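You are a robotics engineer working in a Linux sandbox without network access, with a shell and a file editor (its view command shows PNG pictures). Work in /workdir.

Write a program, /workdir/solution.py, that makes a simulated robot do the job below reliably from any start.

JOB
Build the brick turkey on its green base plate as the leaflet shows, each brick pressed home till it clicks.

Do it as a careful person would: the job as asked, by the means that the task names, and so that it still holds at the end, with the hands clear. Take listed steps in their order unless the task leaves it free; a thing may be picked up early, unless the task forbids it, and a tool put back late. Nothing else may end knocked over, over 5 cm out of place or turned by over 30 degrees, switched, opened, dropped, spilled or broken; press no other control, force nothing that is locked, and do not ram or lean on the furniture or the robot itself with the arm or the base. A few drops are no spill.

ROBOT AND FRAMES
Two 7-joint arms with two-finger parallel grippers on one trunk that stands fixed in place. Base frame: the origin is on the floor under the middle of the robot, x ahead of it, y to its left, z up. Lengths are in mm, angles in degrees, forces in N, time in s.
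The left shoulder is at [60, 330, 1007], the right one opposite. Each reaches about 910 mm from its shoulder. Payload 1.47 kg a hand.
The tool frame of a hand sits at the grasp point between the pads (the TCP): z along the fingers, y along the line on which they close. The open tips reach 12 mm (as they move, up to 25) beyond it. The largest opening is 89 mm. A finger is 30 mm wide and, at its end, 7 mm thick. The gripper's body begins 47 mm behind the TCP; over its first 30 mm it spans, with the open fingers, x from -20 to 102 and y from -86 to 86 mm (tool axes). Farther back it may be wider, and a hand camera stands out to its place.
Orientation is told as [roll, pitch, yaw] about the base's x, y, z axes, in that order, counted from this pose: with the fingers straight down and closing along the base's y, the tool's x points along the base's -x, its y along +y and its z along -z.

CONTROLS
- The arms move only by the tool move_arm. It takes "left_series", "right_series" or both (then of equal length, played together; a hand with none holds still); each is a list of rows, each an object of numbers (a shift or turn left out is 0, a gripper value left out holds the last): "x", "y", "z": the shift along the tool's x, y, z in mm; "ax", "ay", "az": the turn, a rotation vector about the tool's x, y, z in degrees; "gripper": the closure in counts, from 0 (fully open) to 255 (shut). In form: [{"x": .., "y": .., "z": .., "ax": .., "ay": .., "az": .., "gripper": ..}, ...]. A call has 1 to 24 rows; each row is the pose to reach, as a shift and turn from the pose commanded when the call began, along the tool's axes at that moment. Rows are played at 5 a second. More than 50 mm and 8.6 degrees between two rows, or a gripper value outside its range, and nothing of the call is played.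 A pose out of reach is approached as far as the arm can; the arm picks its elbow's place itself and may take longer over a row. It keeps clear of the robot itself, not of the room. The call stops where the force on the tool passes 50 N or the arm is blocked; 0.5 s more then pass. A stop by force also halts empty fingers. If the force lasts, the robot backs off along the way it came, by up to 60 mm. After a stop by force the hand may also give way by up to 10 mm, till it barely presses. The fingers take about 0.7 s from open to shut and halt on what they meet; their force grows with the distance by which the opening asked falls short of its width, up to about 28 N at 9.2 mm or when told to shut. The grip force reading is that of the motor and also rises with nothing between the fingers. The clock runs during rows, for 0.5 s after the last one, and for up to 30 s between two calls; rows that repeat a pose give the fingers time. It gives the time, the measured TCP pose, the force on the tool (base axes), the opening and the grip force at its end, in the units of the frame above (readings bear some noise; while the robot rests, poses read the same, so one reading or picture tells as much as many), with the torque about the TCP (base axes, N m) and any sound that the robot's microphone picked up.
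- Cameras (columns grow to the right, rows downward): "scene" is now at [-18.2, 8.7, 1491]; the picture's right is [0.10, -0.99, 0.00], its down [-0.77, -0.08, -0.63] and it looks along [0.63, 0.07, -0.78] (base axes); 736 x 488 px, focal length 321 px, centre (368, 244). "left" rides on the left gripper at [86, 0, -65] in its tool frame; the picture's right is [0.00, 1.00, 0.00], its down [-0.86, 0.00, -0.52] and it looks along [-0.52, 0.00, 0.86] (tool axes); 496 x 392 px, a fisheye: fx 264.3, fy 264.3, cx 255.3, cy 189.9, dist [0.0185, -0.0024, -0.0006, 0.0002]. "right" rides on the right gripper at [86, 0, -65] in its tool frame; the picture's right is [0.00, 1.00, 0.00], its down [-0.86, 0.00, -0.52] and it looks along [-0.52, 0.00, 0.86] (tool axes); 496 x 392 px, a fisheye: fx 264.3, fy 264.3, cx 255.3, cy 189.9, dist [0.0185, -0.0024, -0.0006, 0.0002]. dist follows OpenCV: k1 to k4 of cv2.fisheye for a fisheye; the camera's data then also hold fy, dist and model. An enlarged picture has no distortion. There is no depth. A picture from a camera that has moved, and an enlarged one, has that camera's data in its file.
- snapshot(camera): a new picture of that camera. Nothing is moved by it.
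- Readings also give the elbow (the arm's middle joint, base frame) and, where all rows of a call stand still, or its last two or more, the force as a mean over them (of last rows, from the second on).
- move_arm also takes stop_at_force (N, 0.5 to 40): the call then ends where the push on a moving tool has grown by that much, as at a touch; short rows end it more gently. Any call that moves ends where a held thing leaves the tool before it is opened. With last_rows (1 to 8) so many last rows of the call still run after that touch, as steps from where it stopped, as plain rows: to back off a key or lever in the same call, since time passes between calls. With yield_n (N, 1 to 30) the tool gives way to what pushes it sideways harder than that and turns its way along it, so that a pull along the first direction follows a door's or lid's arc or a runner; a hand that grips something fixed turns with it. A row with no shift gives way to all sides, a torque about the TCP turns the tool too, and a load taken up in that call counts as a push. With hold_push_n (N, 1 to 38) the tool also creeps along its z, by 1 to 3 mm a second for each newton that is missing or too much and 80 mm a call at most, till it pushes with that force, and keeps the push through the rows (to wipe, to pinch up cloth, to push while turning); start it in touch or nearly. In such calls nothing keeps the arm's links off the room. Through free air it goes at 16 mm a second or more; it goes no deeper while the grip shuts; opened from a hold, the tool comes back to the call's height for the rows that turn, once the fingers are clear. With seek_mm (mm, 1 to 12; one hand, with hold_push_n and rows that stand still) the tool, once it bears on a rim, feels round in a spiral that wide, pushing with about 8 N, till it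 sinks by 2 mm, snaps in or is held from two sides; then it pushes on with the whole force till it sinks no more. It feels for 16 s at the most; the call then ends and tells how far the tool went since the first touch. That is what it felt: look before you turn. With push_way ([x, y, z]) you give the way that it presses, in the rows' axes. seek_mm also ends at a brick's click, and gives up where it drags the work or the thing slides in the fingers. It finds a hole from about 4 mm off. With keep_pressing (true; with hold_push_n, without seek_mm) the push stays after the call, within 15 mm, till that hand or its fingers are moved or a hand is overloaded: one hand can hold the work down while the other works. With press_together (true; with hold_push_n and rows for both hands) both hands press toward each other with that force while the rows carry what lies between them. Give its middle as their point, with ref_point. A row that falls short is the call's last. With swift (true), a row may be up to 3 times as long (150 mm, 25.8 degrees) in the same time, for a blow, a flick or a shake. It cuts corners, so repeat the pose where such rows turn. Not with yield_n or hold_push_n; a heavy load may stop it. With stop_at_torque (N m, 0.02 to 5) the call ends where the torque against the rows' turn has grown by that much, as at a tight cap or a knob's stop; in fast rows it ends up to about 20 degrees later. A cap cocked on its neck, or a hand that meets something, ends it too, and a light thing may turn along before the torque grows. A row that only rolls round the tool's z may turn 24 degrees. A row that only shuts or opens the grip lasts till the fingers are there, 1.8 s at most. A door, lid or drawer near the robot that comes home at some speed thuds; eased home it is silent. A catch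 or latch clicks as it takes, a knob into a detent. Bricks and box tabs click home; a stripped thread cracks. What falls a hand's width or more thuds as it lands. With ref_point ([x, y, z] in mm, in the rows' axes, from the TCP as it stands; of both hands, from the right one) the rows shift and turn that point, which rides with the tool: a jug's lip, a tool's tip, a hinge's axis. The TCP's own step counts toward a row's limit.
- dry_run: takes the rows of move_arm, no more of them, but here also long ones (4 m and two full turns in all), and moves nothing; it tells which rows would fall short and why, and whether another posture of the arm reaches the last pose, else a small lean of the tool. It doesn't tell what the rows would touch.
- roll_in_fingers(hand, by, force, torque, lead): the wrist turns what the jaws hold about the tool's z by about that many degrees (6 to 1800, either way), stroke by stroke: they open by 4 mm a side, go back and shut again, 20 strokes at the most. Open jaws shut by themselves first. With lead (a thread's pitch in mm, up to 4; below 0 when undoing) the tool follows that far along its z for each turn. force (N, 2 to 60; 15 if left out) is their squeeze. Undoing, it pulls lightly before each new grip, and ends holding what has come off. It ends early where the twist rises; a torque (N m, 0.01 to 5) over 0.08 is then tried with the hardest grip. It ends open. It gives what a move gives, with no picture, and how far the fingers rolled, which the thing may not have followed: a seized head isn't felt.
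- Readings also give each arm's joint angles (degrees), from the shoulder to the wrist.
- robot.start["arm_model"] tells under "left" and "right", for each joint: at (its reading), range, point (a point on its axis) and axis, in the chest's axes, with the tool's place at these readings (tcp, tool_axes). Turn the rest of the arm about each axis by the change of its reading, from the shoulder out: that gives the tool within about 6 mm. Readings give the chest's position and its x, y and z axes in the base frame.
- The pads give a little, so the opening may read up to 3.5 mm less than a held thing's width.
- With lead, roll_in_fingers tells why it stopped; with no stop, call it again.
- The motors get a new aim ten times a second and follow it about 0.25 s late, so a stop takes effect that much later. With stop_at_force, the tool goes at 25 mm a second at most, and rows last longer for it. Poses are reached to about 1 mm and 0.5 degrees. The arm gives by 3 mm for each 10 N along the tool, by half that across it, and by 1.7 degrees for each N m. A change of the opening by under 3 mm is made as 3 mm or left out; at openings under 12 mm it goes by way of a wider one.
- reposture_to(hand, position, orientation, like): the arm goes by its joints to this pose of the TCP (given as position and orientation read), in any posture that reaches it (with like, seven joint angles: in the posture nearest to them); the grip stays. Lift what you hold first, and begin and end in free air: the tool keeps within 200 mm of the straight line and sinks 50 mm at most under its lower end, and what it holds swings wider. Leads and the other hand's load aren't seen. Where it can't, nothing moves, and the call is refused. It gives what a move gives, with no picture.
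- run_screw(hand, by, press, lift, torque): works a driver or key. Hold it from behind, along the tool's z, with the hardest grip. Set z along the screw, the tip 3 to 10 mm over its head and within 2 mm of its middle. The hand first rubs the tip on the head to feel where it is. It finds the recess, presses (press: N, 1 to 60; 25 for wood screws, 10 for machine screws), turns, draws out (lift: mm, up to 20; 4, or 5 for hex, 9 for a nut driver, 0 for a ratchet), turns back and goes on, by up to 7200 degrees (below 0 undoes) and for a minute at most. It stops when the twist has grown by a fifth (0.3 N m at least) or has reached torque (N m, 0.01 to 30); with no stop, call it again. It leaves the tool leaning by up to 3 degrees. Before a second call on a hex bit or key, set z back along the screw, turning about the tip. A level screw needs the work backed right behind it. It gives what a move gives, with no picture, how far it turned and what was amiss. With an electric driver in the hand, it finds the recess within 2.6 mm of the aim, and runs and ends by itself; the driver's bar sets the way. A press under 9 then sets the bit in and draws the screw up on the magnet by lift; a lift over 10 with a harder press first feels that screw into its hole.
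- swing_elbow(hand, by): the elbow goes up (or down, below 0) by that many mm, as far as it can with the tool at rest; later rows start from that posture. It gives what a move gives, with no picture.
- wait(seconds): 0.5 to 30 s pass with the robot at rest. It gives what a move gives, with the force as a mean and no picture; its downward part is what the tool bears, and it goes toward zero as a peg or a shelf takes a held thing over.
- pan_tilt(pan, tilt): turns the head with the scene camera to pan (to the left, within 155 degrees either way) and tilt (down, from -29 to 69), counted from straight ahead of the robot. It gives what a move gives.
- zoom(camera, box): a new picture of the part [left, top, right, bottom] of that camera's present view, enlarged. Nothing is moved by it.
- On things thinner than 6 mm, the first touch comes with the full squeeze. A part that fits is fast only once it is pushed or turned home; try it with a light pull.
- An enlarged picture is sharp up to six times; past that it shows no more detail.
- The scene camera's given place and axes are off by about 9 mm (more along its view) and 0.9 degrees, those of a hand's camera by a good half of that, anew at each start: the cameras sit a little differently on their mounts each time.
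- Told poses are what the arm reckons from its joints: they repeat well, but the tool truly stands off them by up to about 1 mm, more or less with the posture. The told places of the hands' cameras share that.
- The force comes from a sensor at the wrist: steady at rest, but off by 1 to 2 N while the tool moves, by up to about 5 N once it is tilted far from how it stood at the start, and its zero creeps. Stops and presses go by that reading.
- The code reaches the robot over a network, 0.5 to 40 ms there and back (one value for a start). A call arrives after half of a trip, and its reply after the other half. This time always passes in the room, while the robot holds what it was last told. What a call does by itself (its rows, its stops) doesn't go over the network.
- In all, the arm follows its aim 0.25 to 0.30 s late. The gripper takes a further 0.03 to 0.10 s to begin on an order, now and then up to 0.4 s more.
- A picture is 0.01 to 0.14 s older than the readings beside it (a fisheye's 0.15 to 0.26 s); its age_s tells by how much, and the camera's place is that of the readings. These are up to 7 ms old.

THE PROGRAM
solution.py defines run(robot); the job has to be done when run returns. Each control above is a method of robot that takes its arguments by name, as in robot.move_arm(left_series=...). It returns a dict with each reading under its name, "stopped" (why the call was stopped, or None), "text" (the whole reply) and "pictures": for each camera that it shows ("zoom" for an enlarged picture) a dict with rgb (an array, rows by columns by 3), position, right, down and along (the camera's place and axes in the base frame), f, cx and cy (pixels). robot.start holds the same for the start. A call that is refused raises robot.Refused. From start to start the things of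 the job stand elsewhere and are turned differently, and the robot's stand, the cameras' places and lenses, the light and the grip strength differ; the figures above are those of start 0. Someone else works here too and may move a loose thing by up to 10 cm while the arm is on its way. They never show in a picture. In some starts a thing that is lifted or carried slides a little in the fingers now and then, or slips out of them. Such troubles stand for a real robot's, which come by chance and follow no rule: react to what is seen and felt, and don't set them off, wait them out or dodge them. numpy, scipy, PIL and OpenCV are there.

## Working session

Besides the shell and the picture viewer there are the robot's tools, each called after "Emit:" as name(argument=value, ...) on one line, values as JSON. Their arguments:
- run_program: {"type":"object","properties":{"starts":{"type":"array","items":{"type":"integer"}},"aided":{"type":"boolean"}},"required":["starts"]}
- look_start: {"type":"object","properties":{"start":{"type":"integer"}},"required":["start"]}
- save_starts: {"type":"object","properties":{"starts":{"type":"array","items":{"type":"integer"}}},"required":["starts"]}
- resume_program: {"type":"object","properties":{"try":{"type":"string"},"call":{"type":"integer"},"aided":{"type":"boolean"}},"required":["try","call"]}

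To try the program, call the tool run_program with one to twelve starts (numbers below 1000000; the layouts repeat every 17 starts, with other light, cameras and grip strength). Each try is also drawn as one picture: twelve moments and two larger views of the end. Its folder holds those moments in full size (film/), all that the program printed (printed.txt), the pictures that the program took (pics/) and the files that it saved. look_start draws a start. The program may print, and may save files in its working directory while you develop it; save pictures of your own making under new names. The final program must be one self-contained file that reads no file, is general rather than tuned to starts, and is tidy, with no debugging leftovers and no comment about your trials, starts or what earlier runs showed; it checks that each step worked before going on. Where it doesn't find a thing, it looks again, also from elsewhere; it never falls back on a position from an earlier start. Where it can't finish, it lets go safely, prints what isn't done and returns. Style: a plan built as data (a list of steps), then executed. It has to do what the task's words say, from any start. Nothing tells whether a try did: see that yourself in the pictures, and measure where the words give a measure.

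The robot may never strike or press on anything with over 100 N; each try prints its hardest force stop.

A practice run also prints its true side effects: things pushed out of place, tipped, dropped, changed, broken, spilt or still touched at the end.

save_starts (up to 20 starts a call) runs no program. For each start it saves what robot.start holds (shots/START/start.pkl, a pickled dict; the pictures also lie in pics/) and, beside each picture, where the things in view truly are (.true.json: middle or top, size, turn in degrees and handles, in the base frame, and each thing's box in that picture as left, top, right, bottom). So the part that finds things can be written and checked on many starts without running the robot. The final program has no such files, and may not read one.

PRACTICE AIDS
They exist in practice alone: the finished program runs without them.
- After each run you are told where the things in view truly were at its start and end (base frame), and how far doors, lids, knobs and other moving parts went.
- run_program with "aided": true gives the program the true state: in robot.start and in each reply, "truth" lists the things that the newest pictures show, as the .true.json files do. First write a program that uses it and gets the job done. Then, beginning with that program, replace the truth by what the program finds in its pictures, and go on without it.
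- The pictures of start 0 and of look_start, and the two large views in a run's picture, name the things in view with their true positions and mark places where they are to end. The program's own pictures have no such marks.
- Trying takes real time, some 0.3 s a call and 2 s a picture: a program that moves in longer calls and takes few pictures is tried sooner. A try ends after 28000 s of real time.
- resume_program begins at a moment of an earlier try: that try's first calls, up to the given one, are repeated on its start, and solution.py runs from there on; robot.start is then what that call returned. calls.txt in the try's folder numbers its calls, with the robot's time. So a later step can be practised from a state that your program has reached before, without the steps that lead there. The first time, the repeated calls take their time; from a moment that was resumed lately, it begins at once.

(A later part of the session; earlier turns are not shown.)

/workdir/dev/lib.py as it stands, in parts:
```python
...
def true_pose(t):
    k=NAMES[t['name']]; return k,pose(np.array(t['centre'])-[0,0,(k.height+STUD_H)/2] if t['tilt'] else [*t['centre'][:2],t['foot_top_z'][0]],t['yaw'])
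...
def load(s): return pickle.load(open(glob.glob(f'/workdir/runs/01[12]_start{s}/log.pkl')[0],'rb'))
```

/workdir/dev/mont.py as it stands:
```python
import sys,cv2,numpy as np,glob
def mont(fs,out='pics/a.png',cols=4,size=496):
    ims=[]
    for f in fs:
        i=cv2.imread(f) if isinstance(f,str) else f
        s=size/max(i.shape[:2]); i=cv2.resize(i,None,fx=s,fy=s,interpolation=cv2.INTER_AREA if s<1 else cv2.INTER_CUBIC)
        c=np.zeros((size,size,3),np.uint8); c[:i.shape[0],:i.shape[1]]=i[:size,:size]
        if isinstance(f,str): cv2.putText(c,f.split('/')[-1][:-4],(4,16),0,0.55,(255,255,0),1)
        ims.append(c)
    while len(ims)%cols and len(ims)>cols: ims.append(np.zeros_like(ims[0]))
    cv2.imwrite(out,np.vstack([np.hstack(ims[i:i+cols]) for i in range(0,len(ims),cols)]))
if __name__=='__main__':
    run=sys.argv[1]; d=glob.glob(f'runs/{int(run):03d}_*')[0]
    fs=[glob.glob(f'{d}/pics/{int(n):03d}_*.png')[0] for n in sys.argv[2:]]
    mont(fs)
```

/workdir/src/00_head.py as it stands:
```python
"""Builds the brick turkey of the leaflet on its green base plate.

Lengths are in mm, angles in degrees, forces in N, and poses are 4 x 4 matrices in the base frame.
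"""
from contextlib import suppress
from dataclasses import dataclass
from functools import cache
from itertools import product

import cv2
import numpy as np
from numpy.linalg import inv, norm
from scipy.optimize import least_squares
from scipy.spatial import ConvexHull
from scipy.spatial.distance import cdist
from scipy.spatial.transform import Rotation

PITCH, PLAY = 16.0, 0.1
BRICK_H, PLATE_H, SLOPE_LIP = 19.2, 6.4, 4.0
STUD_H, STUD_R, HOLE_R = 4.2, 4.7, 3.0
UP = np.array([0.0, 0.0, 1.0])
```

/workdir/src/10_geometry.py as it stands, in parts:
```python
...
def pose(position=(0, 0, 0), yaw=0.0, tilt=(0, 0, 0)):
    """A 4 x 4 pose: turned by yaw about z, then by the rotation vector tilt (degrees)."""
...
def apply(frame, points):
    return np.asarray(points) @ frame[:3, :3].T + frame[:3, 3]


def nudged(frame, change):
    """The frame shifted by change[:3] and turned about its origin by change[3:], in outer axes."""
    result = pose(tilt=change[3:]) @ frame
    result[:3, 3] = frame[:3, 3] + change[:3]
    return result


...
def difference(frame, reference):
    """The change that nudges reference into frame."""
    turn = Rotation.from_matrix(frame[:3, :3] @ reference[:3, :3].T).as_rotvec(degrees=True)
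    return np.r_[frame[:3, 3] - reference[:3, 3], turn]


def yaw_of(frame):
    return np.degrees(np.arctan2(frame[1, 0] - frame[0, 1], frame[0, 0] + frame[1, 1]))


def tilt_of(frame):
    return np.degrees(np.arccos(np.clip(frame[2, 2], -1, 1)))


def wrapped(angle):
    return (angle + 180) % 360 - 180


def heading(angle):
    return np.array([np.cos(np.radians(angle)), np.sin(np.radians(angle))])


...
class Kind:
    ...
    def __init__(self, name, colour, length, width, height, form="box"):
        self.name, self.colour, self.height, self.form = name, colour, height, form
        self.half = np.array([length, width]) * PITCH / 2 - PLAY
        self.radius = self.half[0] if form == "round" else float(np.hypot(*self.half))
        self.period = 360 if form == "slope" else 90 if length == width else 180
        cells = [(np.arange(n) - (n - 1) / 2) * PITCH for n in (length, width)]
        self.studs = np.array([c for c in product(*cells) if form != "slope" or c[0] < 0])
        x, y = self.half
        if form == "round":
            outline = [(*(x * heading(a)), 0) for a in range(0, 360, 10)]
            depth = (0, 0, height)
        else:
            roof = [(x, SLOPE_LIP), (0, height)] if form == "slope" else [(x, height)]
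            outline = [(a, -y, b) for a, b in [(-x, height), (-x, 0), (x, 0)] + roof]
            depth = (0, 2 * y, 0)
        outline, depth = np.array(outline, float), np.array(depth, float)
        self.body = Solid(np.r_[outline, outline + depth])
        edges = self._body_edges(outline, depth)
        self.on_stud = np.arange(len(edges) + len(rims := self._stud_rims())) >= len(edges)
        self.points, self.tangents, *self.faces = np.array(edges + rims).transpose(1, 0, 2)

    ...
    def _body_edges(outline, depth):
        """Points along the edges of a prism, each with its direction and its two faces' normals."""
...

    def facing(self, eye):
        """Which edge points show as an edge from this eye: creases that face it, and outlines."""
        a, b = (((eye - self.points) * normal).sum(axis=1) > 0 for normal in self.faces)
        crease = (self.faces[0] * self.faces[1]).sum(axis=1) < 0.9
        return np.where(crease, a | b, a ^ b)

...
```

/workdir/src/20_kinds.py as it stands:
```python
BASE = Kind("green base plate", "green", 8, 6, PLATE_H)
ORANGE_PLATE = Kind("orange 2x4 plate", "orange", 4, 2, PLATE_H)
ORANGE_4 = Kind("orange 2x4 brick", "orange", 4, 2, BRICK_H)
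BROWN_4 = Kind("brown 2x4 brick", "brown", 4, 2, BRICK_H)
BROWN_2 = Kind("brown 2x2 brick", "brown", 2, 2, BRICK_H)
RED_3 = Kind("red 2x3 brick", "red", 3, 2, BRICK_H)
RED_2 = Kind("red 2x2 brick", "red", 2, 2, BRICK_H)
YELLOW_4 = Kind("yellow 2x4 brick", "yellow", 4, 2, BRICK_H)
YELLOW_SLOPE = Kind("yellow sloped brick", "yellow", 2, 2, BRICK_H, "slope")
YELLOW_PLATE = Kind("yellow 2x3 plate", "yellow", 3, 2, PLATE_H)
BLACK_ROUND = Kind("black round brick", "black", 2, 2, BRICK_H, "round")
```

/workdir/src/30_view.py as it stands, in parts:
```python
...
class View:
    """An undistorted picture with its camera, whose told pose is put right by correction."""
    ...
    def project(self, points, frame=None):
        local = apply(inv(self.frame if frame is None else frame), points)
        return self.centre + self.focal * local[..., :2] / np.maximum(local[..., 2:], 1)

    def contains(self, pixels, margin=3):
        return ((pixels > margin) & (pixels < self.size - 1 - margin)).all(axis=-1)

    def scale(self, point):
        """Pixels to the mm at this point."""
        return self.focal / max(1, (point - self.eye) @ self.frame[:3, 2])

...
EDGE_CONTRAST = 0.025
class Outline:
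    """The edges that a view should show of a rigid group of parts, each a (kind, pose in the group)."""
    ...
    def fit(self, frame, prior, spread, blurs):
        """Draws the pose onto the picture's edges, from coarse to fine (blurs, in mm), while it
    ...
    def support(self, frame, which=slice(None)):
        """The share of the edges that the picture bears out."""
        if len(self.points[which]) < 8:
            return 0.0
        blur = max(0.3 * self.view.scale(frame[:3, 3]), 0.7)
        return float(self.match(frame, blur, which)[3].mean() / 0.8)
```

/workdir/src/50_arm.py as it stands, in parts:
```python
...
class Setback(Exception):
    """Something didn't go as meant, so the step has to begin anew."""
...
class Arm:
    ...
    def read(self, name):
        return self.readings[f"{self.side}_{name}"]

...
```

```bash
cd /workdir; head -c 600 shots/3/pics/000_scene.true.json; echo; python3 - <<'E'
import json,glob,cv2,numpy as np,pickle,collections
np.set_printoptions(suppress=True,linewidth=160,precision=2)
D=collections.defaultdict(list)
for s in range(17):
    t=json.load(open(f'shots/{s}/pics/000_scene.true.json')); t=t['things'] if 'things' in t else list(t.values())[0]
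    im=cv2.imread(f'shots/{s}/pics/000_scene.png')[:,:,::-1].astype(np.float32)
    key=[k for k in t[0] if 'box' in k][0]
    b=[x for x in t if 'green' in x['name']][0][key]
    roi=im[int(b[1])-10:int(b[3])+25,int(b[0])-60:int(b[2])+60].reshape(-1,3); m=roi.min(1); w=np.median(roi[m>np.percentile(m,50)],0)
    print(s,w,end='; ')
    for x in t:
        l,u,r,d=x[key]; cx,cy=int((l+r)/2),int((u+d)/2)
        px=np.median(im[cy-2:cy+3,cx-2:cx+3].reshape(-1,3),0)/w
        h=cv2.cvtColor(px[None,None].astype(np.float32),cv2.COLOR_RGB2HSV)[0,0]; h[0]=(h[0]+60)%360-60
        D[x['name'].split()[0]].append(h)
print()
for k,v in D.items():
    v=np.array(v); print(k,len(v)); print(np.percentile(v,[8,20,50,80,92],axis=0).T)
E
```

```text
{"time_s": 0.0, "things": [{"name": "green base plate", "centre": [599.0, -30.0, 753.0], "size": [128.0, 96.0, 11.0], "yaw": -133.0, "tilt": 0, "foot_top_z": [748.0, 759.0], "box": [374, 204, 431, 248]}, {"name": "orange two-by-four building plate", "centre": [439.0, 244.0, 753.0], "size": [64.0, 32.0, 11.0], "yaw": -105.0, "tilt": 0, "foot_top_z": [748.0, 759.0], "box": [282, 263, 310, 280]}, {"name": "brown two-by-four brick", "centre": [415.0, -65.0, 760.0], "size": [64.0, 32.0, 23.0], "yaw": 108.0, "tilt": 0, "foot_top_z": [748.0, 771.0], "box": [403, 271, 432, 291]}, {"name": "brown two-b
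0 [248. 233. 207.]; 1 [188. 166. 143.]; 2 [196. 175. 153.]; 3 [192. 169. 143.]; 4 [178. 158. 138.]; 5 [200. 175. 149.]; 6 [190. 179. 163.]; 7 [239. 218. 185.]; 8 [205. 194. 169.]; 9 [174. 151. 127.]; 10 [200. 177. 153.]; 11 [197. 177. 149.]; 12 [236. 215. 181.]; 13 [204. 178. 150.]; 14 [211. 191. 162.]; 15 [196. 179. 152.]; Traceback (most recent call last):
  File "<stdin>", line 12, in <module>
KeyError: 'box'
```

```bash
cd /workdir; python3 - <<'E'
import json,glob,cv2,numpy as np,pickle,collections
np.set_printoptions(suppress=True,linewidth=160,precision=2)
D=collections.defaultdict(list)
for s in range(16):
    t=json.load(open(f'shots/{s}/pics/000_scene.true.json'))['things']
    im=cv2.imread(f'shots/{s}/pics/000_scene.png')[:,:,::-1].astype(np.float32)
    key='box'
    b=[x for x in t if 'green' in x['name']][0][key]
    roi=im[int(b[1])-10:int(b[3])+25,int(b[0])-60:int(b[2])+60].reshape(-1,3); m=roi.min(1); w=np.median(roi[m>np.percentile(m,50)],0)
    for x in t:
        if key not in x: continue
        l,u,r,d=x[key]; cx,cy=int((l+r)/2),int((u+d)/2)
        px=np.median(im[cy-2:cy+3,cx-2:cx+3].reshape(-1,3),0)/w
        h=cv2.cvtColor(px[None,None].astype(np.float32),cv2.COLOR_RGB2HSV)[0,0]; h[0]=(h[0]+60)%360-60
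        D[x['name'].split()[0]].append(h)
    for x,y in ((200,200),(520,190),(560,260),(180,250),(600,200)):
        px=im[y,x]/w; h=cv2.cvtColor(px[None,None].astype(np.float32),cv2.COLOR_RGB2HSV)[0,0]
        if 5<h[0]<45 and h[1]>.25: D['wood'].append(h)
for k,v in D.items():
    v=np.array(v); print(k,len(v)); print(np.percentile(v,[8,20,50,80,92],axis=0).T)
E
```

```text
green 16
[[137.16 137.75 138.59 138.9  139.48]
 [  0.63   0.64   0.66   0.67   0.68]
 [  0.5    0.5    0.54   0.56   0.58]]
orange 48
[[23.5  24.08 24.95 25.91 26.45]
 [ 0.85  0.87  0.88  0.92  0.93]
 [ 0.68  0.82  0.92  1.02  1.05]]
brown 64
[[20.81 22.57 24.01 25.05 25.63]
 [ 0.47  0.51  0.55  0.59  0.6 ]
 [ 0.31  0.36  0.39  0.42  0.45]]
red 48
[[1.16 1.51 2.06 2.6  3.65]
 [0.76 0.78 0.8  0.83 0.88]
 [0.6  0.64 0.72 0.77 0.79]]
yellow 63
[[36.37 39.15 40.96 42.13 42.95]
 [ 0.71  0.86  0.93  0.95  0.98]
 [ 0.6   0.72  0.82  0.93  1.03]]
black 16
[[-29.87 -17.72   5.22 249.36 281.78]
 [  0.02   0.04   0.07   0.09   0.11]
 [  0.12   0.14   0.16   0.17   0.18]]
wood 62
[[25.02 26.45 28.22 29.73 30.83]
 [ 0.43  0.48  0.53  0.59  0.62]
 [ 0.43  0.51  0.66  0.84  0.89]]
```

```bash
cd /workdir; cat > src/40_find.py <<'E'


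# ---------------------------------------------------------------- finding things

# Ranges of hue, saturation and brightness, with the mat taken as white.
COLOURS = {
    "green": ((100, 170), (0.35, 1.0), (0.15, 2.0)),
    "red": ((-15, 12), (0.55, 1.0), (0.20, 2.0)),
    "orange": ((13, 31), (0.73, 1.0), (0.33, 2.0)),
    "yellow": ((32, 55), (0.68, 1.0), (0.33, 2.0)),
    "brown": ((10, 34), (0.35, 0.73), (0.10, 0.5)),
    "black": ((-60, 300), (0.00, 0.33), (0.00, 0.3)),
    "white": ((-60, 300), (0.00, 0.13), (0.62, 2.0)),
}
COARSE, FINE = (3, 2, 1.4), (1, 0.6, 0.4, 0.3)


def coloured(rgb, white, colour):
    """Which pixels have the colour."""
    hsv = cv2.cvtColor((rgb / white).astype(np.float32), cv2.COLOR_RGB2HSV)
    hsv[..., 0] = (hsv[..., 0] + 60) % 360 - 60
    low, high = np.transpose(COLOURS[colour])
    return ((hsv >= low) & (hsv <= high)).all(axis=2)


class Sighting:
    """A group of parts fitted to a view, starting from a guess that is good to a few mm."""

    def __init__(self, view, parts, guess, spread, blinds=(), rounds=(COARSE, FINE)):
        self.view, self.parts, self.frame = view, parts, guess
        for blurs in rounds:
            self.outline = Outline(view, parts, self.frame, blinds)
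            self.frame = self.outline.fit(self.frame, guess, spread, blurs)
        self.support = self.outline.support(self.frame)


class Chart:
    """A view redrawn from above, at one cell to the mm, on the level plane through centre."""

    def __init__(self, view, centre, reach):
        self.view, self.level = view, centre[2]
        self.corner = centre[:2] - reach
        self.places = np.mgrid[:2 * reach[0] + 1, :2 * reach[1] + 1].transpose(1, 2, 0) + self.corner
        pixels = view.project(np.insert(self.places, 2, self.level, axis=2)).astype(np.float32)
        self.seen = view.contains(pixels)
        smooth = cv2.GaussianBlur(view.rgb, (0, 0), 0.5 * max(1, view.scale(centre)))
        self.rgb = cv2.remap(smooth, pixels, None, cv2.INTER_LINEAR, borderMode=cv2.BORDER_REPLICATE)

    @cached_property
    def edges(self):
        """For each of eight directions, how strong an edge runs that way at or beside each cell."""
        dx, dy = np.gradient(self.rgb, axis=(0, 1))
        level = cv2.GaussianBlur(norm(self.rgb, axis=2), (0, 0), 3) + 25
        layers = []
        for tx, ty in (heading(22.5 * i).astype(np.float32) for i in range(8)):
            across, along = norm(dx * ty - dy * tx, axis=2), norm(dx * tx + dy * ty, axis=2)
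            contrast = ((across - 1.5 * along).clip(0) / level) ** 2
            strength = self.seen * contrast / (contrast + (2 * EDGE_CONTRAST) ** 2)
            layers.append(cv2.GaussianBlur(cv2.dilate(strength, np.ones((2, 2))), (0, 0), 0.7))
        return np.array(layers)

    def cells(self, points):
        """Where the points appear on the chart."""
        eye = self.view.eye
        return eye[:2] + (self.level - eye[2]) / (points[:, 2:] - eye[2]) * (points[:, :2] - eye[:2]) - self.corner

    def search(self, parts, frames, shifts, blinds=(), count=3):
        """Tries each frame at each shift, and gives the poses whose edges match best."""
        results = []
        for frame in frames:
            outline = Outline(self.view, parts, frame, blinds)
            pick = slice(None, None, 1 + len(outline.points) // 400)
            points, tangents = outline.points[pick], outline.tangents[pick]
            if len(points) < 20:
                continue
            cells = self.cells(apply(frame, points))
            ahead = self.cells(apply(frame, points + tangents)) - cells
            direction = np.round(np.arctan2(ahead[:, 1], ahead[:, 0]) * 8 / np.pi).astype(int) % 8
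            at = (np.round(cells).astype(int) + shifts[:, None]).clip(0, np.array(self.seen.shape) - 1)
            scores = self.edges[direction, at[..., 0], at[..., 1]].mean(axis=1)
            results.append((scores.max(), pose((*shifts[scores.argmax()], 0)) @ frame))
        return [frame for _, frame in sorted(results, key=lambda result: -result[0])[:count]]


def spot(view, parts, guess, radius, turns, spread, blinds=()):
    """The best sighting of the parts within radius of the guess, tried at these turns from it."""
    size = int(radius + parts[0][0].radius + 45)
    chart = Chart(view, apply(guess, (0, 0, parts[0][0].height)), (size, size))
    shifts = np.array([s for s in product(range(-radius, radius + 1, 2), repeat=2) if np.hypot(*s) <= radius])
    frames = [nudged(guess, np.array([0, 0, 0, 0, 0, turn])) for turn in turns]
    sightings = [Sighting(view, parts, frame, spread, blinds) for frame in chart.search(parts, frames, shifts, blinds)]
    return max(sightings, key=lambda sighting: sighting.support, default=None)
E
sed -i 's/^from functools import cache/from functools import cache, cached_property/' src/00_head.py
cat >> dev/lib.py <<'E'
def survey_set(s):
    L=load(s)
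    if isinstance(L,dict): return L['full'],L['pics'],L['truth']
    return L[0]['pic'],[l['pic'] for l in L if l['tag']=='survey'],L[0]['truth']
E
cat > dev/t_lab.py <<'E'
from lib import *
COL=dict(green=(0,200,0),orange=(0,128,255),brown=(30,70,140),red=(0,0,255),yellow=(0,255,255),black=(255,0,255),white=(255,255,255))
rows=[]
for s in (0,1,14):
    full,pics,truth=survey_set(s); c=np.array([t for t in truth if 'green' in t['name']][0]['centre'])
    ch=[Chart(View(p),c+[-20,0,0],(260,620)) for p in pics]
    rgb=np.zeros_like(ch[0].rgb)
    for k in (0,2,1): rgb[ch[k].seen]=ch[k].rgb[ch[k].seen]
    roi=ch[1].rgb[160:400,500:740].reshape(-1,3); m=roi.min(1); w=np.median(roi[m>np.percentile(m,50)],0)
    lab=np.zeros(rgb.shape,np.uint8)
    for k,v in COL.items(): lab[coloured(rgb,w,k)]=v
    print(s,w,[np.median(c.rgb[c.seen&ch[1].seen]/(ch[1].rgb[c.seen&ch[1].seen]+1)) for c in ch])
    rows.append(np.hstack([rgb[::-1,::-1,::-1].astype(np.uint8),lab[::-1,::-1]]))
cv2.imwrite('/workdir/pics/a.png',cv2.resize(np.vstack(rows),None,fx=.68,fy=.68,interpolation=cv2.INTER_AREA))
E
cd dev; python3 t_lab.py
```

```text
0 [223.95619 210.29767 186.31096] [np.float32(1.0565369), np.float32(0.9942079), np.float32(1.0578778)]
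1 [159.1159  140.92639 120.98389] [np.float32(0.95869577), np.float32(0.9911994), np.float32(1.0253369)]
14 [181.14523 163.4758  138.61908] [np.float32(0.9930539), np.float32(0.99240875), np.float32(0.99252915)]
```

View /workdir/pics/a.png

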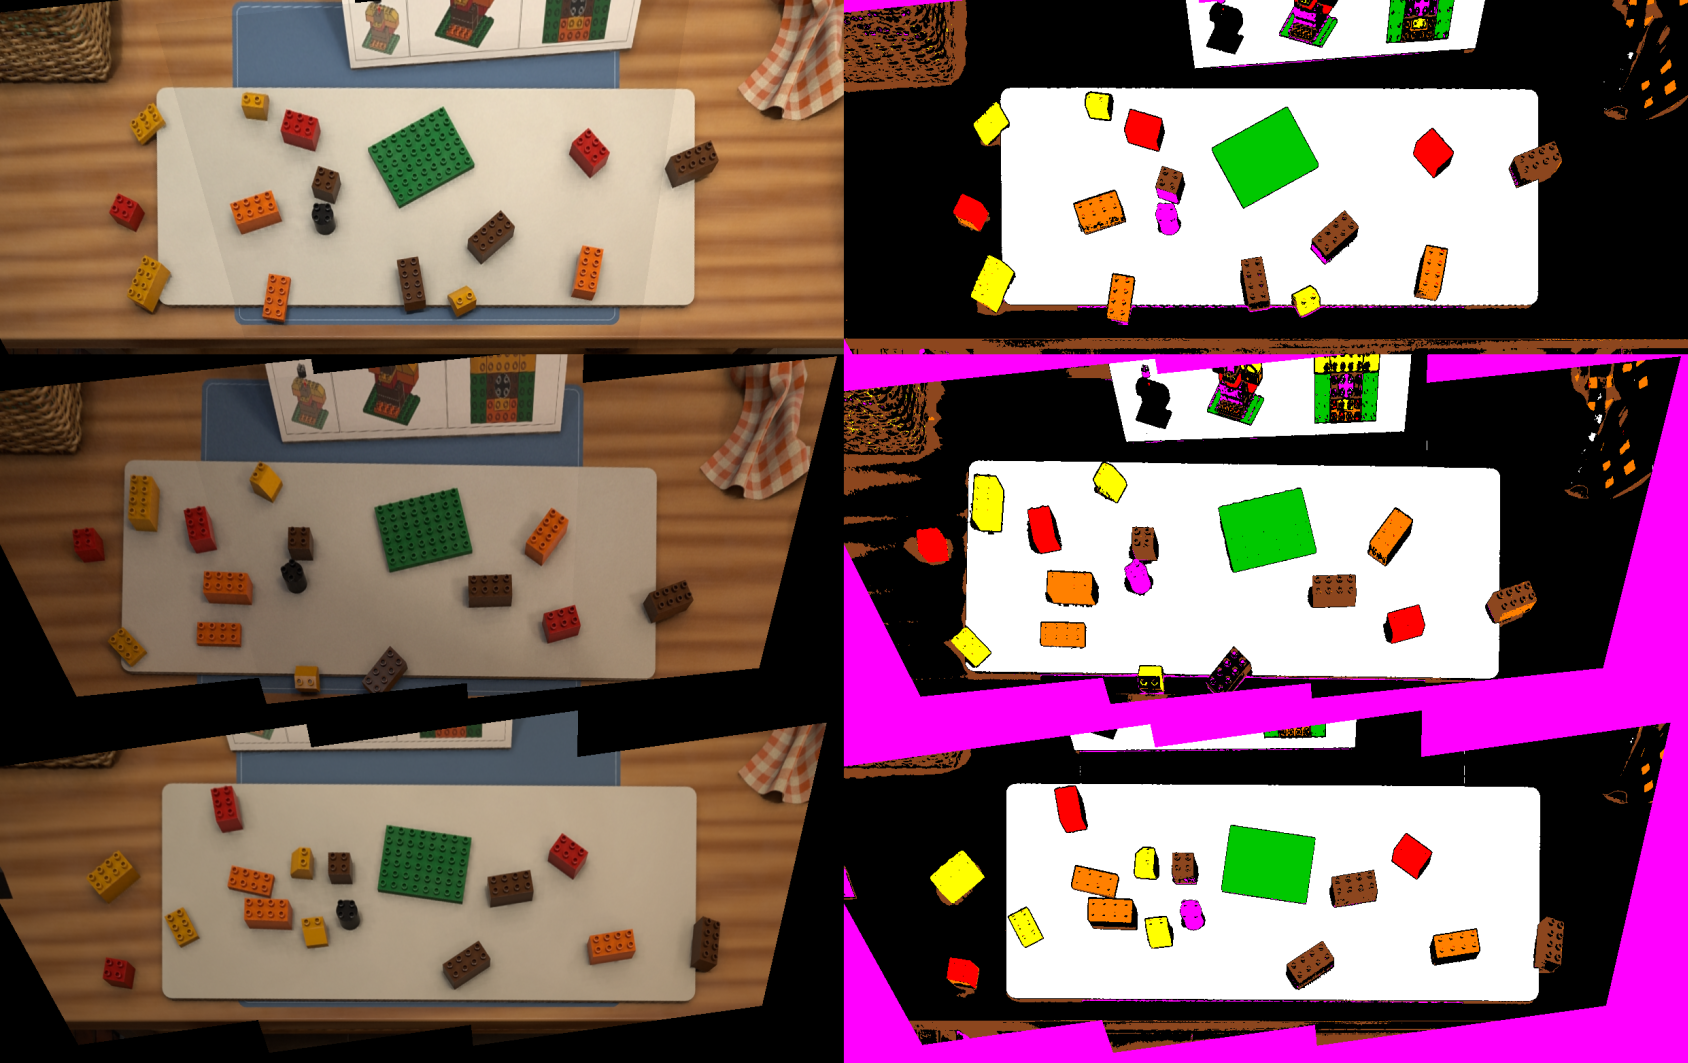

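```bash
cd /workdir; python3 - <<'E'
p='src/40_find.py'; s=open(p).read()
s=s.replace('''"brown": ((10, 34), (0.35, 0.73), (0.10, 0.5)),''','''"brown": ((5, 36), (0.16, 0.73), (0.10, 0.52)),''')
s=s.replace('''def coloured(rgb, white, colour):
    """Which pixels have the colour."""
    hsv = cv2.cvtColor((rgb / white).astype(np.float32), cv2.COLOR_RGB2HSV)
    hsv[..., 0] = (hsv[..., 0] + 60) % 360 - 60
    low, high = np.transpose(COLOURS[colour])
    return ((hsv >= low) & (hsv <= high)).all(axis=2)


''','')
s=s.replace('''    def cells(self, points):''','''    @cached_property
    def hsv(self):
        pixels = self.rgb[self.seen]
        white = np.median(pixels[pixels[:, 2] >= np.percentile(pixels[:, 2], 88)], axis=0)
        hsv = cv2.cvtColor(self.rgb / white, cv2.COLOR_RGB2HSV)
        hsv[..., 0] = (hsv[..., 0] + 60) % 360 - 60
        return hsv

    def coloured(self, colour):
        low, high = np.transpose(COLOURS[colour])
        return self.seen & ((self.hsv >= low) & (self.hsv <= high)).all(axis=2)

    def covered(self, points, margin=0):
        """The cells behind the convex hull of the points, and within margin of it."""
        mask = np.zeros(self.seen.shape, np.uint8)
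        hull = cv2.convexHull(self.cells(points)[:, ::-1].round().astype(np.int32))
        cv2.fillConvexPoly(mask, hull, 1)
        if margin:
            cv2.polylines(mask, [hull], True, 1, 2 * margin)
        return mask > 0

    def cells(self, points):''')
s+='''

def share(mask, width):
    """How much of the square round each cell is set."""
    return cv2.blur(mask.astype(np.float32), (width, width))


def largest_patch(mask):
    count, labels, stats, _ = cv2.connectedComponentsWithStats((share(mask, 7) > 0.7).astype(np.uint8))
    return labels == 1 + stats[1:, cv2.CC_STAT_AREA].argmax() if count > 1 else np.zeros_like(mask)


def corners_of(parts, frame):
    return np.concatenate([apply(frame @ place, kind.hull) for kind, place in parts])


def resting(kind, place, yaw, tilt):
    """The pose of a brick that is tilted and turned so, and rests on the place."""
    frame = pose(yaw=yaw) @ pose(tilt=tilt)
    corners = apply(frame, kind.hull)
    frame[:3, 3] = place - np.r_[apply(frame, (0, 0, kind.height / 2))[:2], corners[:, 2].min()]
    return frame


UPRIGHT = [(0, 0, 0)]
LEANING = [(*(18 * heading(angle)), 0) for angle in range(0, 360, 90)]
TUMBLED = [(*(90 * heading(angle)), 0) for angle in range(0, 360, 90)] + [(180, 0, 0)]
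CLEARLY_SEEN, BARELY_SEEN = 0.72, 0.5


def identify(chart, mask, kinds, place, shifts, blinds):
    """The brick that explains the edges and the patch of colour near the place best."""
    def merit(sighting):
        corners = corners_of(sighting.parts, sighting.frame)
        rim = chart.covered(corners, 6) & ~chart.covered(corners, 1)
        return sighting.support + 0.2 * mask[chart.covered(corners)].mean() - 0.5 * mask[rim].mean()

    sightings = []
    for tilts in (UPRIGHT, LEANING, TUMBLED):
        for kind in kinds:
            parts, yaws = [(kind, np.eye(4))], range(0, kind.period if tilts is UPRIGHT else 360, 10)
            frames = [resting(kind, place, yaw, tilt) for yaw, tilt in product(yaws, kind.distinct(tilts))]
            sightings += [Sighting(chart.view, parts, frame, (8, 8, 4, 8, 8, 10), blinds)
                          for frame in chart.search(parts, frames, shifts, blinds, 2)]
        best = max((s for s in sightings if s.outline.in_view > 0.9), key=merit, default=None)
        if best is None or best.support > CLEARLY_SEEN or best.support < 0.3:
            break
    return best


def find_bricks(chart, kinds, level, free, blinds):
    """Sightings of loose bricks of these kinds on the free cells of the chart."""
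    found = []
    for colour in COLOURS:
        candidates = [kind for kind in kinds if kind.colour == colour]
        mask = chart.coloured(colour) & free
        left = mask.copy()
        while candidates and (filled := share(left, 23)).max() > 0.5:
            peak = np.array(np.unravel_index(filled.argmax(), filled.shape))
            shifts = np.argwhere(filled[::2, ::2] > 0.35) * 2 - peak
            place = np.r_[peak + chart.corner, level]
            sighting = identify(chart, mask, candidates, place, shifts[norm(shifts, axis=1) < 32], blinds)
            left &= norm(chart.places - place[:2], axis=2) > 22
            if sighting and sighting.support > BARELY_SEEN:
                found.append(sighting)
                left &= ~chart.covered(corners_of(sighting.parts, sighting.frame), 4)
    return found
'''
open(p,'w').write(s)
p='src/10_geometry.py'; s=open(p).read()
s=s.replace('''        edges = self._body_edges(outline, depth)
''','''        tops = [(*(stud + STUD_R * heading(a)), height + STUD_H) for stud in self.studs for a in range(0, 360, 90)]
        points = np.r_[self.body.corners, tops]
        self.hull = points[ConvexHull(points).vertices]
        edges = self._body_edges(outline, depth)
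''')
s=s.replace('''    def facing(self, eye):''','''    def distinct(self, tilts):
        """Those of the tilts that no symmetry of the brick turns into one another."""
        return [t for t in tilts if np.degrees(np.arctan2(t[1], t[0])).round() % 360 < self.period]

    def facing(self, eye):''')
open(p,'w').write(s)
E
cat > src/45_bench.py <<'E'


# ---------------------------------------------------------------- what lies where

@dataclass(eq=False)
class Brick:
    kind: Kind
    frame: np.ndarray

    @property
    def centre(self):
        return apply(self.frame, (0, 0, self.kind.height / 2))


class Bench:
    """What is known of the table: the mat, the model on it, the loose bricks and other things."""

    def __init__(self):
        self.level = TABLE_GUESS
        self.mat = None
        self.base = None
        self.built = [(BASE, np.eye(4))]
        self.loose = []
        self.clutter = np.zeros((0, 2))

    @property
    def top(self):
        return self.level + corners_of(self.built, np.eye(4))[:, 2].max()

    def model_blinds(self):
        return [(kind, self.base @ place) for kind, place in self.built]

    def inside_mat(self, place):
        """How far the place lies inside the mat's edge."""
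        return cv2.pointPolygonTest(self.mat, tuple(map(float, place[:2])), True)

    def find_mat(self, view):
        """Takes the mat's outline from a wide view, and gives the place where most green is."""
        chart = Chart(view, np.array([600.0, 0.0, self.level]), (400, 800))
        mat = chart.places[largest_patch(chart.coloured("white"))].astype(np.float32)
        if len(mat) < 20000:
            raise Setback("the mat isn't in view")
        self.mat = cv2.boxPoints(cv2.minAreaRect(mat))
        near = chart.covered(np.insert(self.mat, 2, self.level, axis=1), 20)
        green = share(chart.coloured("green") & near, 101)
        return np.r_[chart.places.reshape(-1, 2)[green.argmax()], self.level]

    def find_model(self, view, near):
        turns = range(0, 180 if len(self.built) == 1 else 360, 6)
        sighting = spot(view, self.built, pose(near), 40, turns, (10, 10, 15, 1, 1, 10))
        if sighting is None or sighting.support < BARELY_SEEN:
            raise Setback("the base plate isn't in view")
        self.place_model(sighting.frame)
        return sighting

    def place_model(self, frame):
        """While the plate is bare, its front is chosen as the long side away from the robot."""
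        self.base = frame @ pose(yaw=180) if len(self.built) == 1 and frame[0, 1] > 0 else frame

    def find_loose(self, views, wanted):
        """Finds the wanted bricks (a list of kinds), and whatever else stands about the mat."""
        found, clutter = [], []
        for view, centre, reach in views:
            chart = Chart(view, centre + 8 * UP, reach)
            mat = np.insert(self.mat, 2, self.level, axis=1)
            behind = chart.places[..., 0] > self.mat[:, 0].min() + 60
            texture = np.minimum(*(share(chart.edges[i] > 0.4, 25) for i in (0, 4))) > 0.08
            things = (texture | (share(chart.coloured("white"), 9) > 0.8)) & behind & ~chart.covered(mat, 12)
            count, labels, stats, _ = cv2.connectedComponentsWithStats(things.astype(np.uint8))
            things &= stats[labels, cv2.CC_STAT_AREA] > 5000
            clutter.append(chart.places[::6, ::6][things[::6, ::6]])
            free = chart.covered(mat, 200) & (share(things, 15) < 0.1)
            free &= chart.places[..., 0] > self.mat[:, 0].min() - 60
            for kind, place in self.built[1:]:
                free &= ~chart.covered(apply(self.base @ place, kind.hull), 2)
            found += find_bricks(chart, set(wanted), self.level - 3, free, self.model_blinds())
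        self.clutter, self.loose = np.concatenate(clutter), []
        for sighting in sorted(found, key=lambda sighting: -sighting.support):
            brick = Brick(sighting.parts[0][0], sighting.frame)
            apart = all(norm(brick.centre - other.centre) > 24 for other in self.loose)
            if apart and sum(other.kind is brick.kind for other in self.loose) < wanted.count(brick.kind):
                self.loose.append(brick)
        return found
E
sed -i 's/^UP = np.array/TABLE_GUESS = 750.0\nUP = np.array/' src/00_head.py
cat > dev/t_sur.py <<'E'
from lib import *
import time
from t_cal import calibrate
ALL=[ORANGE_PLATE]+[BROWN_4]*3+[RED_3]*2+[ORANGE_4]*2+[YELLOW_4]+[YELLOW_SLOPE]*2+[RED_2,YELLOW_PLATE,BROWN_2,BLACK_ROUND]
rows=[]
for s in map(int,sys.argv[1:]):
    full,pics,truth=survey_set(s); b=Bench(); t0=time.time()
    near=b.find_mat(View(full)); sg=b.find_model(View(pics[1]),near)
    k,T=true_pose([t for t in truth if 'green' in t['name']][0]); T=T@pose(yaw=180*(abs(wrapped(yaw_of(T)-yaw_of(sg.frame)))>90))
    print(s,'plate',np.round(difference(sg.frame,T),1),round(sg.support,2),'mat',cv2.minAreaRect(b.mat)[1])
    D=pose(T[:3,3],yaw_of(sg.frame))@inv(sg.frame); told=View(pics[1]).told; C=inv(told)@D@told
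    b.level=748; b.find_mat(View(full,C)); b.base=T
    c=np.r_[b.mat.mean(0),748]
    found=b.find_loose([(View(p,C),c+[0,dy,0],(250,260)) for p,dy in zip(pics,(-380,0,380))],ALL)
    print('  time',round(time.time()-t0,1),'found',len(found),'kept',len(b.loose))
    for t in truth:
        k,f=true_pose(t)
        if k is BASE: continue
        m=[x for x in b.loose if norm(x.centre-Brick(k,f).centre)<20]
        if not m: print('   MISSED',t); continue
        x=m[0]; sup=[g.support for g in found if g.frame is x.frame][0]
        e=x.centre-Brick(k,f).centre; dy=(yaw_of(x.frame)-t['yaw']+k.period/2)%k.period-k.period/2
        if x.kind is not k or norm(e)>6 or abs(dy)>4 or abs(tilt_of(x.frame)-t['tilt'])>5 or sup<.75: print('  ',k.name,'' if x.kind is k else 'WRONG '+x.kind.name,np.round(e,1),round(dy),'tilt',round(tilt_of(x.frame)),t['tilt'],round(sup,2))
    for g in found:
        if not any(norm(g.frame[:3,3]-true_pose(t)[1][:3,3])<20 for t in truth): print('   FALSE',g.parts[0][0].name,np.round(g.frame[:3,3]),round(g.support,2))
    ch=Chart(View(full,C),c,(280,650)); im=ch.rgb[:,:,::-1].astype(np.uint8).copy()
    for p in b.clutter: cv2.circle(im,tuple((p-ch.corner)[::-1].astype(int).tolist()),2,(255,0,255),-1)
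    cv2.polylines(im,[(b.mat-ch.corner)[:,::-1].astype(np.int32)],True,(0,255,0))
    rows.append(im[::-1,::-1])
if len(rows)%2: rows.append(rows[0]*0)
cv2.imwrite('/workdir/pics/a.png',cv2.resize(np.vstack([np.hstack(rows[i:i+2]) for i in range(0,len(rows),2)]),None,fx=.5,fy=.5,interpolation=cv2.INTER_AREA))
E
cd dev; python3 t_sur.py 0 1 2 9 14 15
```

```text
0 plate [16.4  1.6 -7.8 -0.7 -1.1 -0.9] 0.65 mat (789.0, 320.0)
  time 12.4 found 25 kept 15
   brown 2x4 brick  [ 4.  -3.8 -9.1] 0 tilt 2 0 0.76
   red 2x3 brick  [ 4.2 -2.8 -7.2] 0 tilt 1 0 0.77
   red 2x3 brick  [ 6.   2.3 -2.9] 0 tilt 1 0 0.77
   brown 2x4 brick  [ 3.4 -2.  -4.7] 0 tilt 1 0 0.78
   red 2x2 brick  [2.7 5.6 3.3] 1 tilt 2 0 0.81
   yellow 2x3 plate  [5.6 5.2 0.8] 0 tilt 9 11 0.74
   brown 2x2 brick  [ 5.5  1.6 -3.3] 0 tilt 1 0 0.8
   black round brick  [ 7.2  2.3 -5.6] -1 tilt 1 0 0.77
   FALSE brown 2x4 brick [ 815. -556.  759.] 0.59
   FALSE brown 2x4 brick [836. 486. 753.] 0.5
1 plate [ -5.1  -1.1 -12.3   0.2   0.5  -0.5] 0.8 mat (784.1588134765625, 310.98919677734375)
  time 8.9 found 22 kept 15
   orange 2x4 plate  [ 7.3  4.8 -4.1] 0 tilt 1 0 0.87
   MISSED {'name': 'brown two-by-four brick', 'centre': [498.0, 129.0, 759.0], 'size': [64.0, 32.0, 23.0], 'yaw': 137.0, 'tilt': 12, 'foot_top_z': [740.0, 777.0]}
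   red 2x3 brick  [10.5  4.4 -6.2] -1 tilt 0 0 0.83
   orange 2x4 brick  [ 4.  -1.3 -6.1] -1 tilt 0 0 0.81
   orange 2x4 brick  [ 7.1  3.8 -4.2] 0 tilt 0 0 0.84
   yellow 2x4 brick  [11.4  4.7 -5.9] 0 tilt 1 0 0.8
   yellow sloped brick  [ 8.   1.6 -4.2] 0 tilt 1 0 0.77
   red 2x2 brick  [10.6  4.6 -4.2] -1 tilt 1 0 0.8
   yellow 2x3 plate  [ 9.7  7.6 -5.9] 0 tilt 1 0 0.89
   brown 2x2 brick  [ 8.9  2.5 -6.1] -1 tilt 1 0 0.83
   black round brick  [ 9.4  4.1 -7.7] 0 tilt 1 0 0.8
   FALSE brown 2x4 brick [845. 654. 755.] 0.51
2 plate [ -1.  -13.9   4.2   0.4  -0.5   0. ] 0.66 mat (323.2242736816406, 803.4553833007812)
  time 11.0 found 22 kept 15
   brown 2x4 brick  [ 5.3 -5.5  0.6] -1 tilt 1 0 0.78
   orange 2x4 brick  [ 8.3 -5.7 -4.6] 1 tilt 1 0 0.77
   orange 2x4 brick  [ 2.   2.8 -5.1] 2 tilt 1 0 0.78
   yellow sloped brick  [ 4.5  2.8 -7. ] 1 tilt 3 0 0.79
   red 2x2 brick  [ 1.9  4.5 -6.7] 1 tilt 2 0 0.78
   yellow 2x3 plate  [ 4.3  4.9 -9.6] 1 tilt 1 0 0.77
   black round brick  [ 4.7  1.5 -6.8] 0 tilt 1 0 0.78
   FALSE brown 2x2 brick [724. 497. 749.] 0.51
9 plate [ 7.9 -8.1  8.4 -1.1 -0.6 -0.1] 0.77 mat (331.1641540527344, 806.8013305664062)
  time 10.1 found 22 kept 15
   orange 2x4 plate  [ 6.1  3.9 -7.3] 0 tilt 0 0 0.76
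   red 2x3 brick  [ 7.4 -2.  -7. ] 0 tilt 0 0 0.8
   red 2x3 brick  [ 3.   3.2 -6.2] 0 tilt 0 0 0.82
   brown 2x4 brick  [ 5.7 -1.6 -6.1] 0 tilt 1 0 0.82
   orange 2x4 brick  [ 3.3 -3.7 -4.1] 1 tilt 1 0 0.81
   orange 2x4 brick  [ 3.3  3.3 -5. ] 1 tilt 0 0 0.78
   yellow 2x4 brick  [ 3.5  5.1 -6.8] 0 tilt 1 0 0.77
   yellow sloped brick  [ 3.6  2.5 -5.1] 1 tilt 4 0 0.72
   red 2x2 brick  [ 3.6  4.7 -5.4] 1 tilt 1 0 0.81
   brown 2x2 brick  [ 6.2  2.4 -7.4] 0 tilt 1 0 0.82
   black round brick  [ 5.5  2.  -7.4] 1 tilt 1 0 0.77
   FALSE brown 2x4 brick [733. 519. 753.] 0.55
14 plate [ 20.4  -3.  -10.2   0.3  -0.4  -0.1] 0.73 mat (784.7283935546875, 319.19647216796875)
  time 8.6 found 21 kept 15
   orange 2x4 plate  [ 3.6  3.3 -6.5] 1 tilt 0 0 0.8
   brown 2x4 brick  [ 4.5 -3.1 -4.6] 0 tilt 17 17 0.81
   red 2x3 brick  [ 6.5 -2.  -6.7] 0 tilt 1 0 0.82
   red 2x3 brick  [ 6.1  4.8 -7.7] 0 tilt 1 0 0.75
   yellow sloped brick  [ 3.6  2.6 -6.1] 1 tilt 9 0 0.74
   red 2x2 brick  [ 1.6  4.7 -5.9] 1 tilt 1 0 0.87
   yellow 2x3 plate  [ 3.1  4.4 -6.5] 0 tilt 1 0 0.78
   brown 2x2 brick  [ 5.4  2.6 -6.6] 0 tilt 1 0 0.83
   black round brick  [ 5.6  2.7 -8.8] -1 tilt 1 0 0.8
   FALSE brown 2x4 brick [346. 159. 776.] 0.51
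15 plate [ -1.    8.5 -14.8   0.3   0.2  -0.3] 0.74 mat (780.4119873046875, 314.5218505859375)
  time 7.3 found 20 kept 14
   orange 2x4 plate  [ 3.7  2.6 -4.5] 0 tilt 0 0 0.85
   brown 2x4 brick  [ 3.9 -0.3 -5.1] 0 tilt 1 0 0.89
   brown 2x4 brick  [ 4.  -3.1 -4.8] 0 tilt 0 0 0.87
   red 2x3 brick  [ 4.8  2.7 -5. ] 0 tilt 0 0 0.84
   orange 2x4 brick  [ 6.9  3.4 -6.3] 0 tilt 0 0 0.79
   yellow 2x4 brick  [ 3.6  3.4 -3.9] 0 tilt 0 0 0.84
   MISSED {'name': 'yellow two-by-two sloped brick', 'centre': [562.0, 73.0, 760.0], 'size': [32.0, 32.0, 23.0], 'yaw': -158.0, 'tilt': 0, 'foot_top_z': [748.0, 771.0]}
   yellow sloped brick  [ 3.   4.1 -4.1] 0 tilt 2 1 0.81
   red 2x2 brick  [ 6.4  4.1 -5.8] 0 tilt 19 18 0.79
   yellow 2x3 plate  [ 6.3  4.2 -5.9] 0 tilt 0 0 0.82
   brown 2x2 brick  [ 5.7  1.3 -5.1] 0 tilt 1 0 0.82
   black round brick  [ 8.6  3.3 -9.2] 0 tilt 1 0 0.79
```

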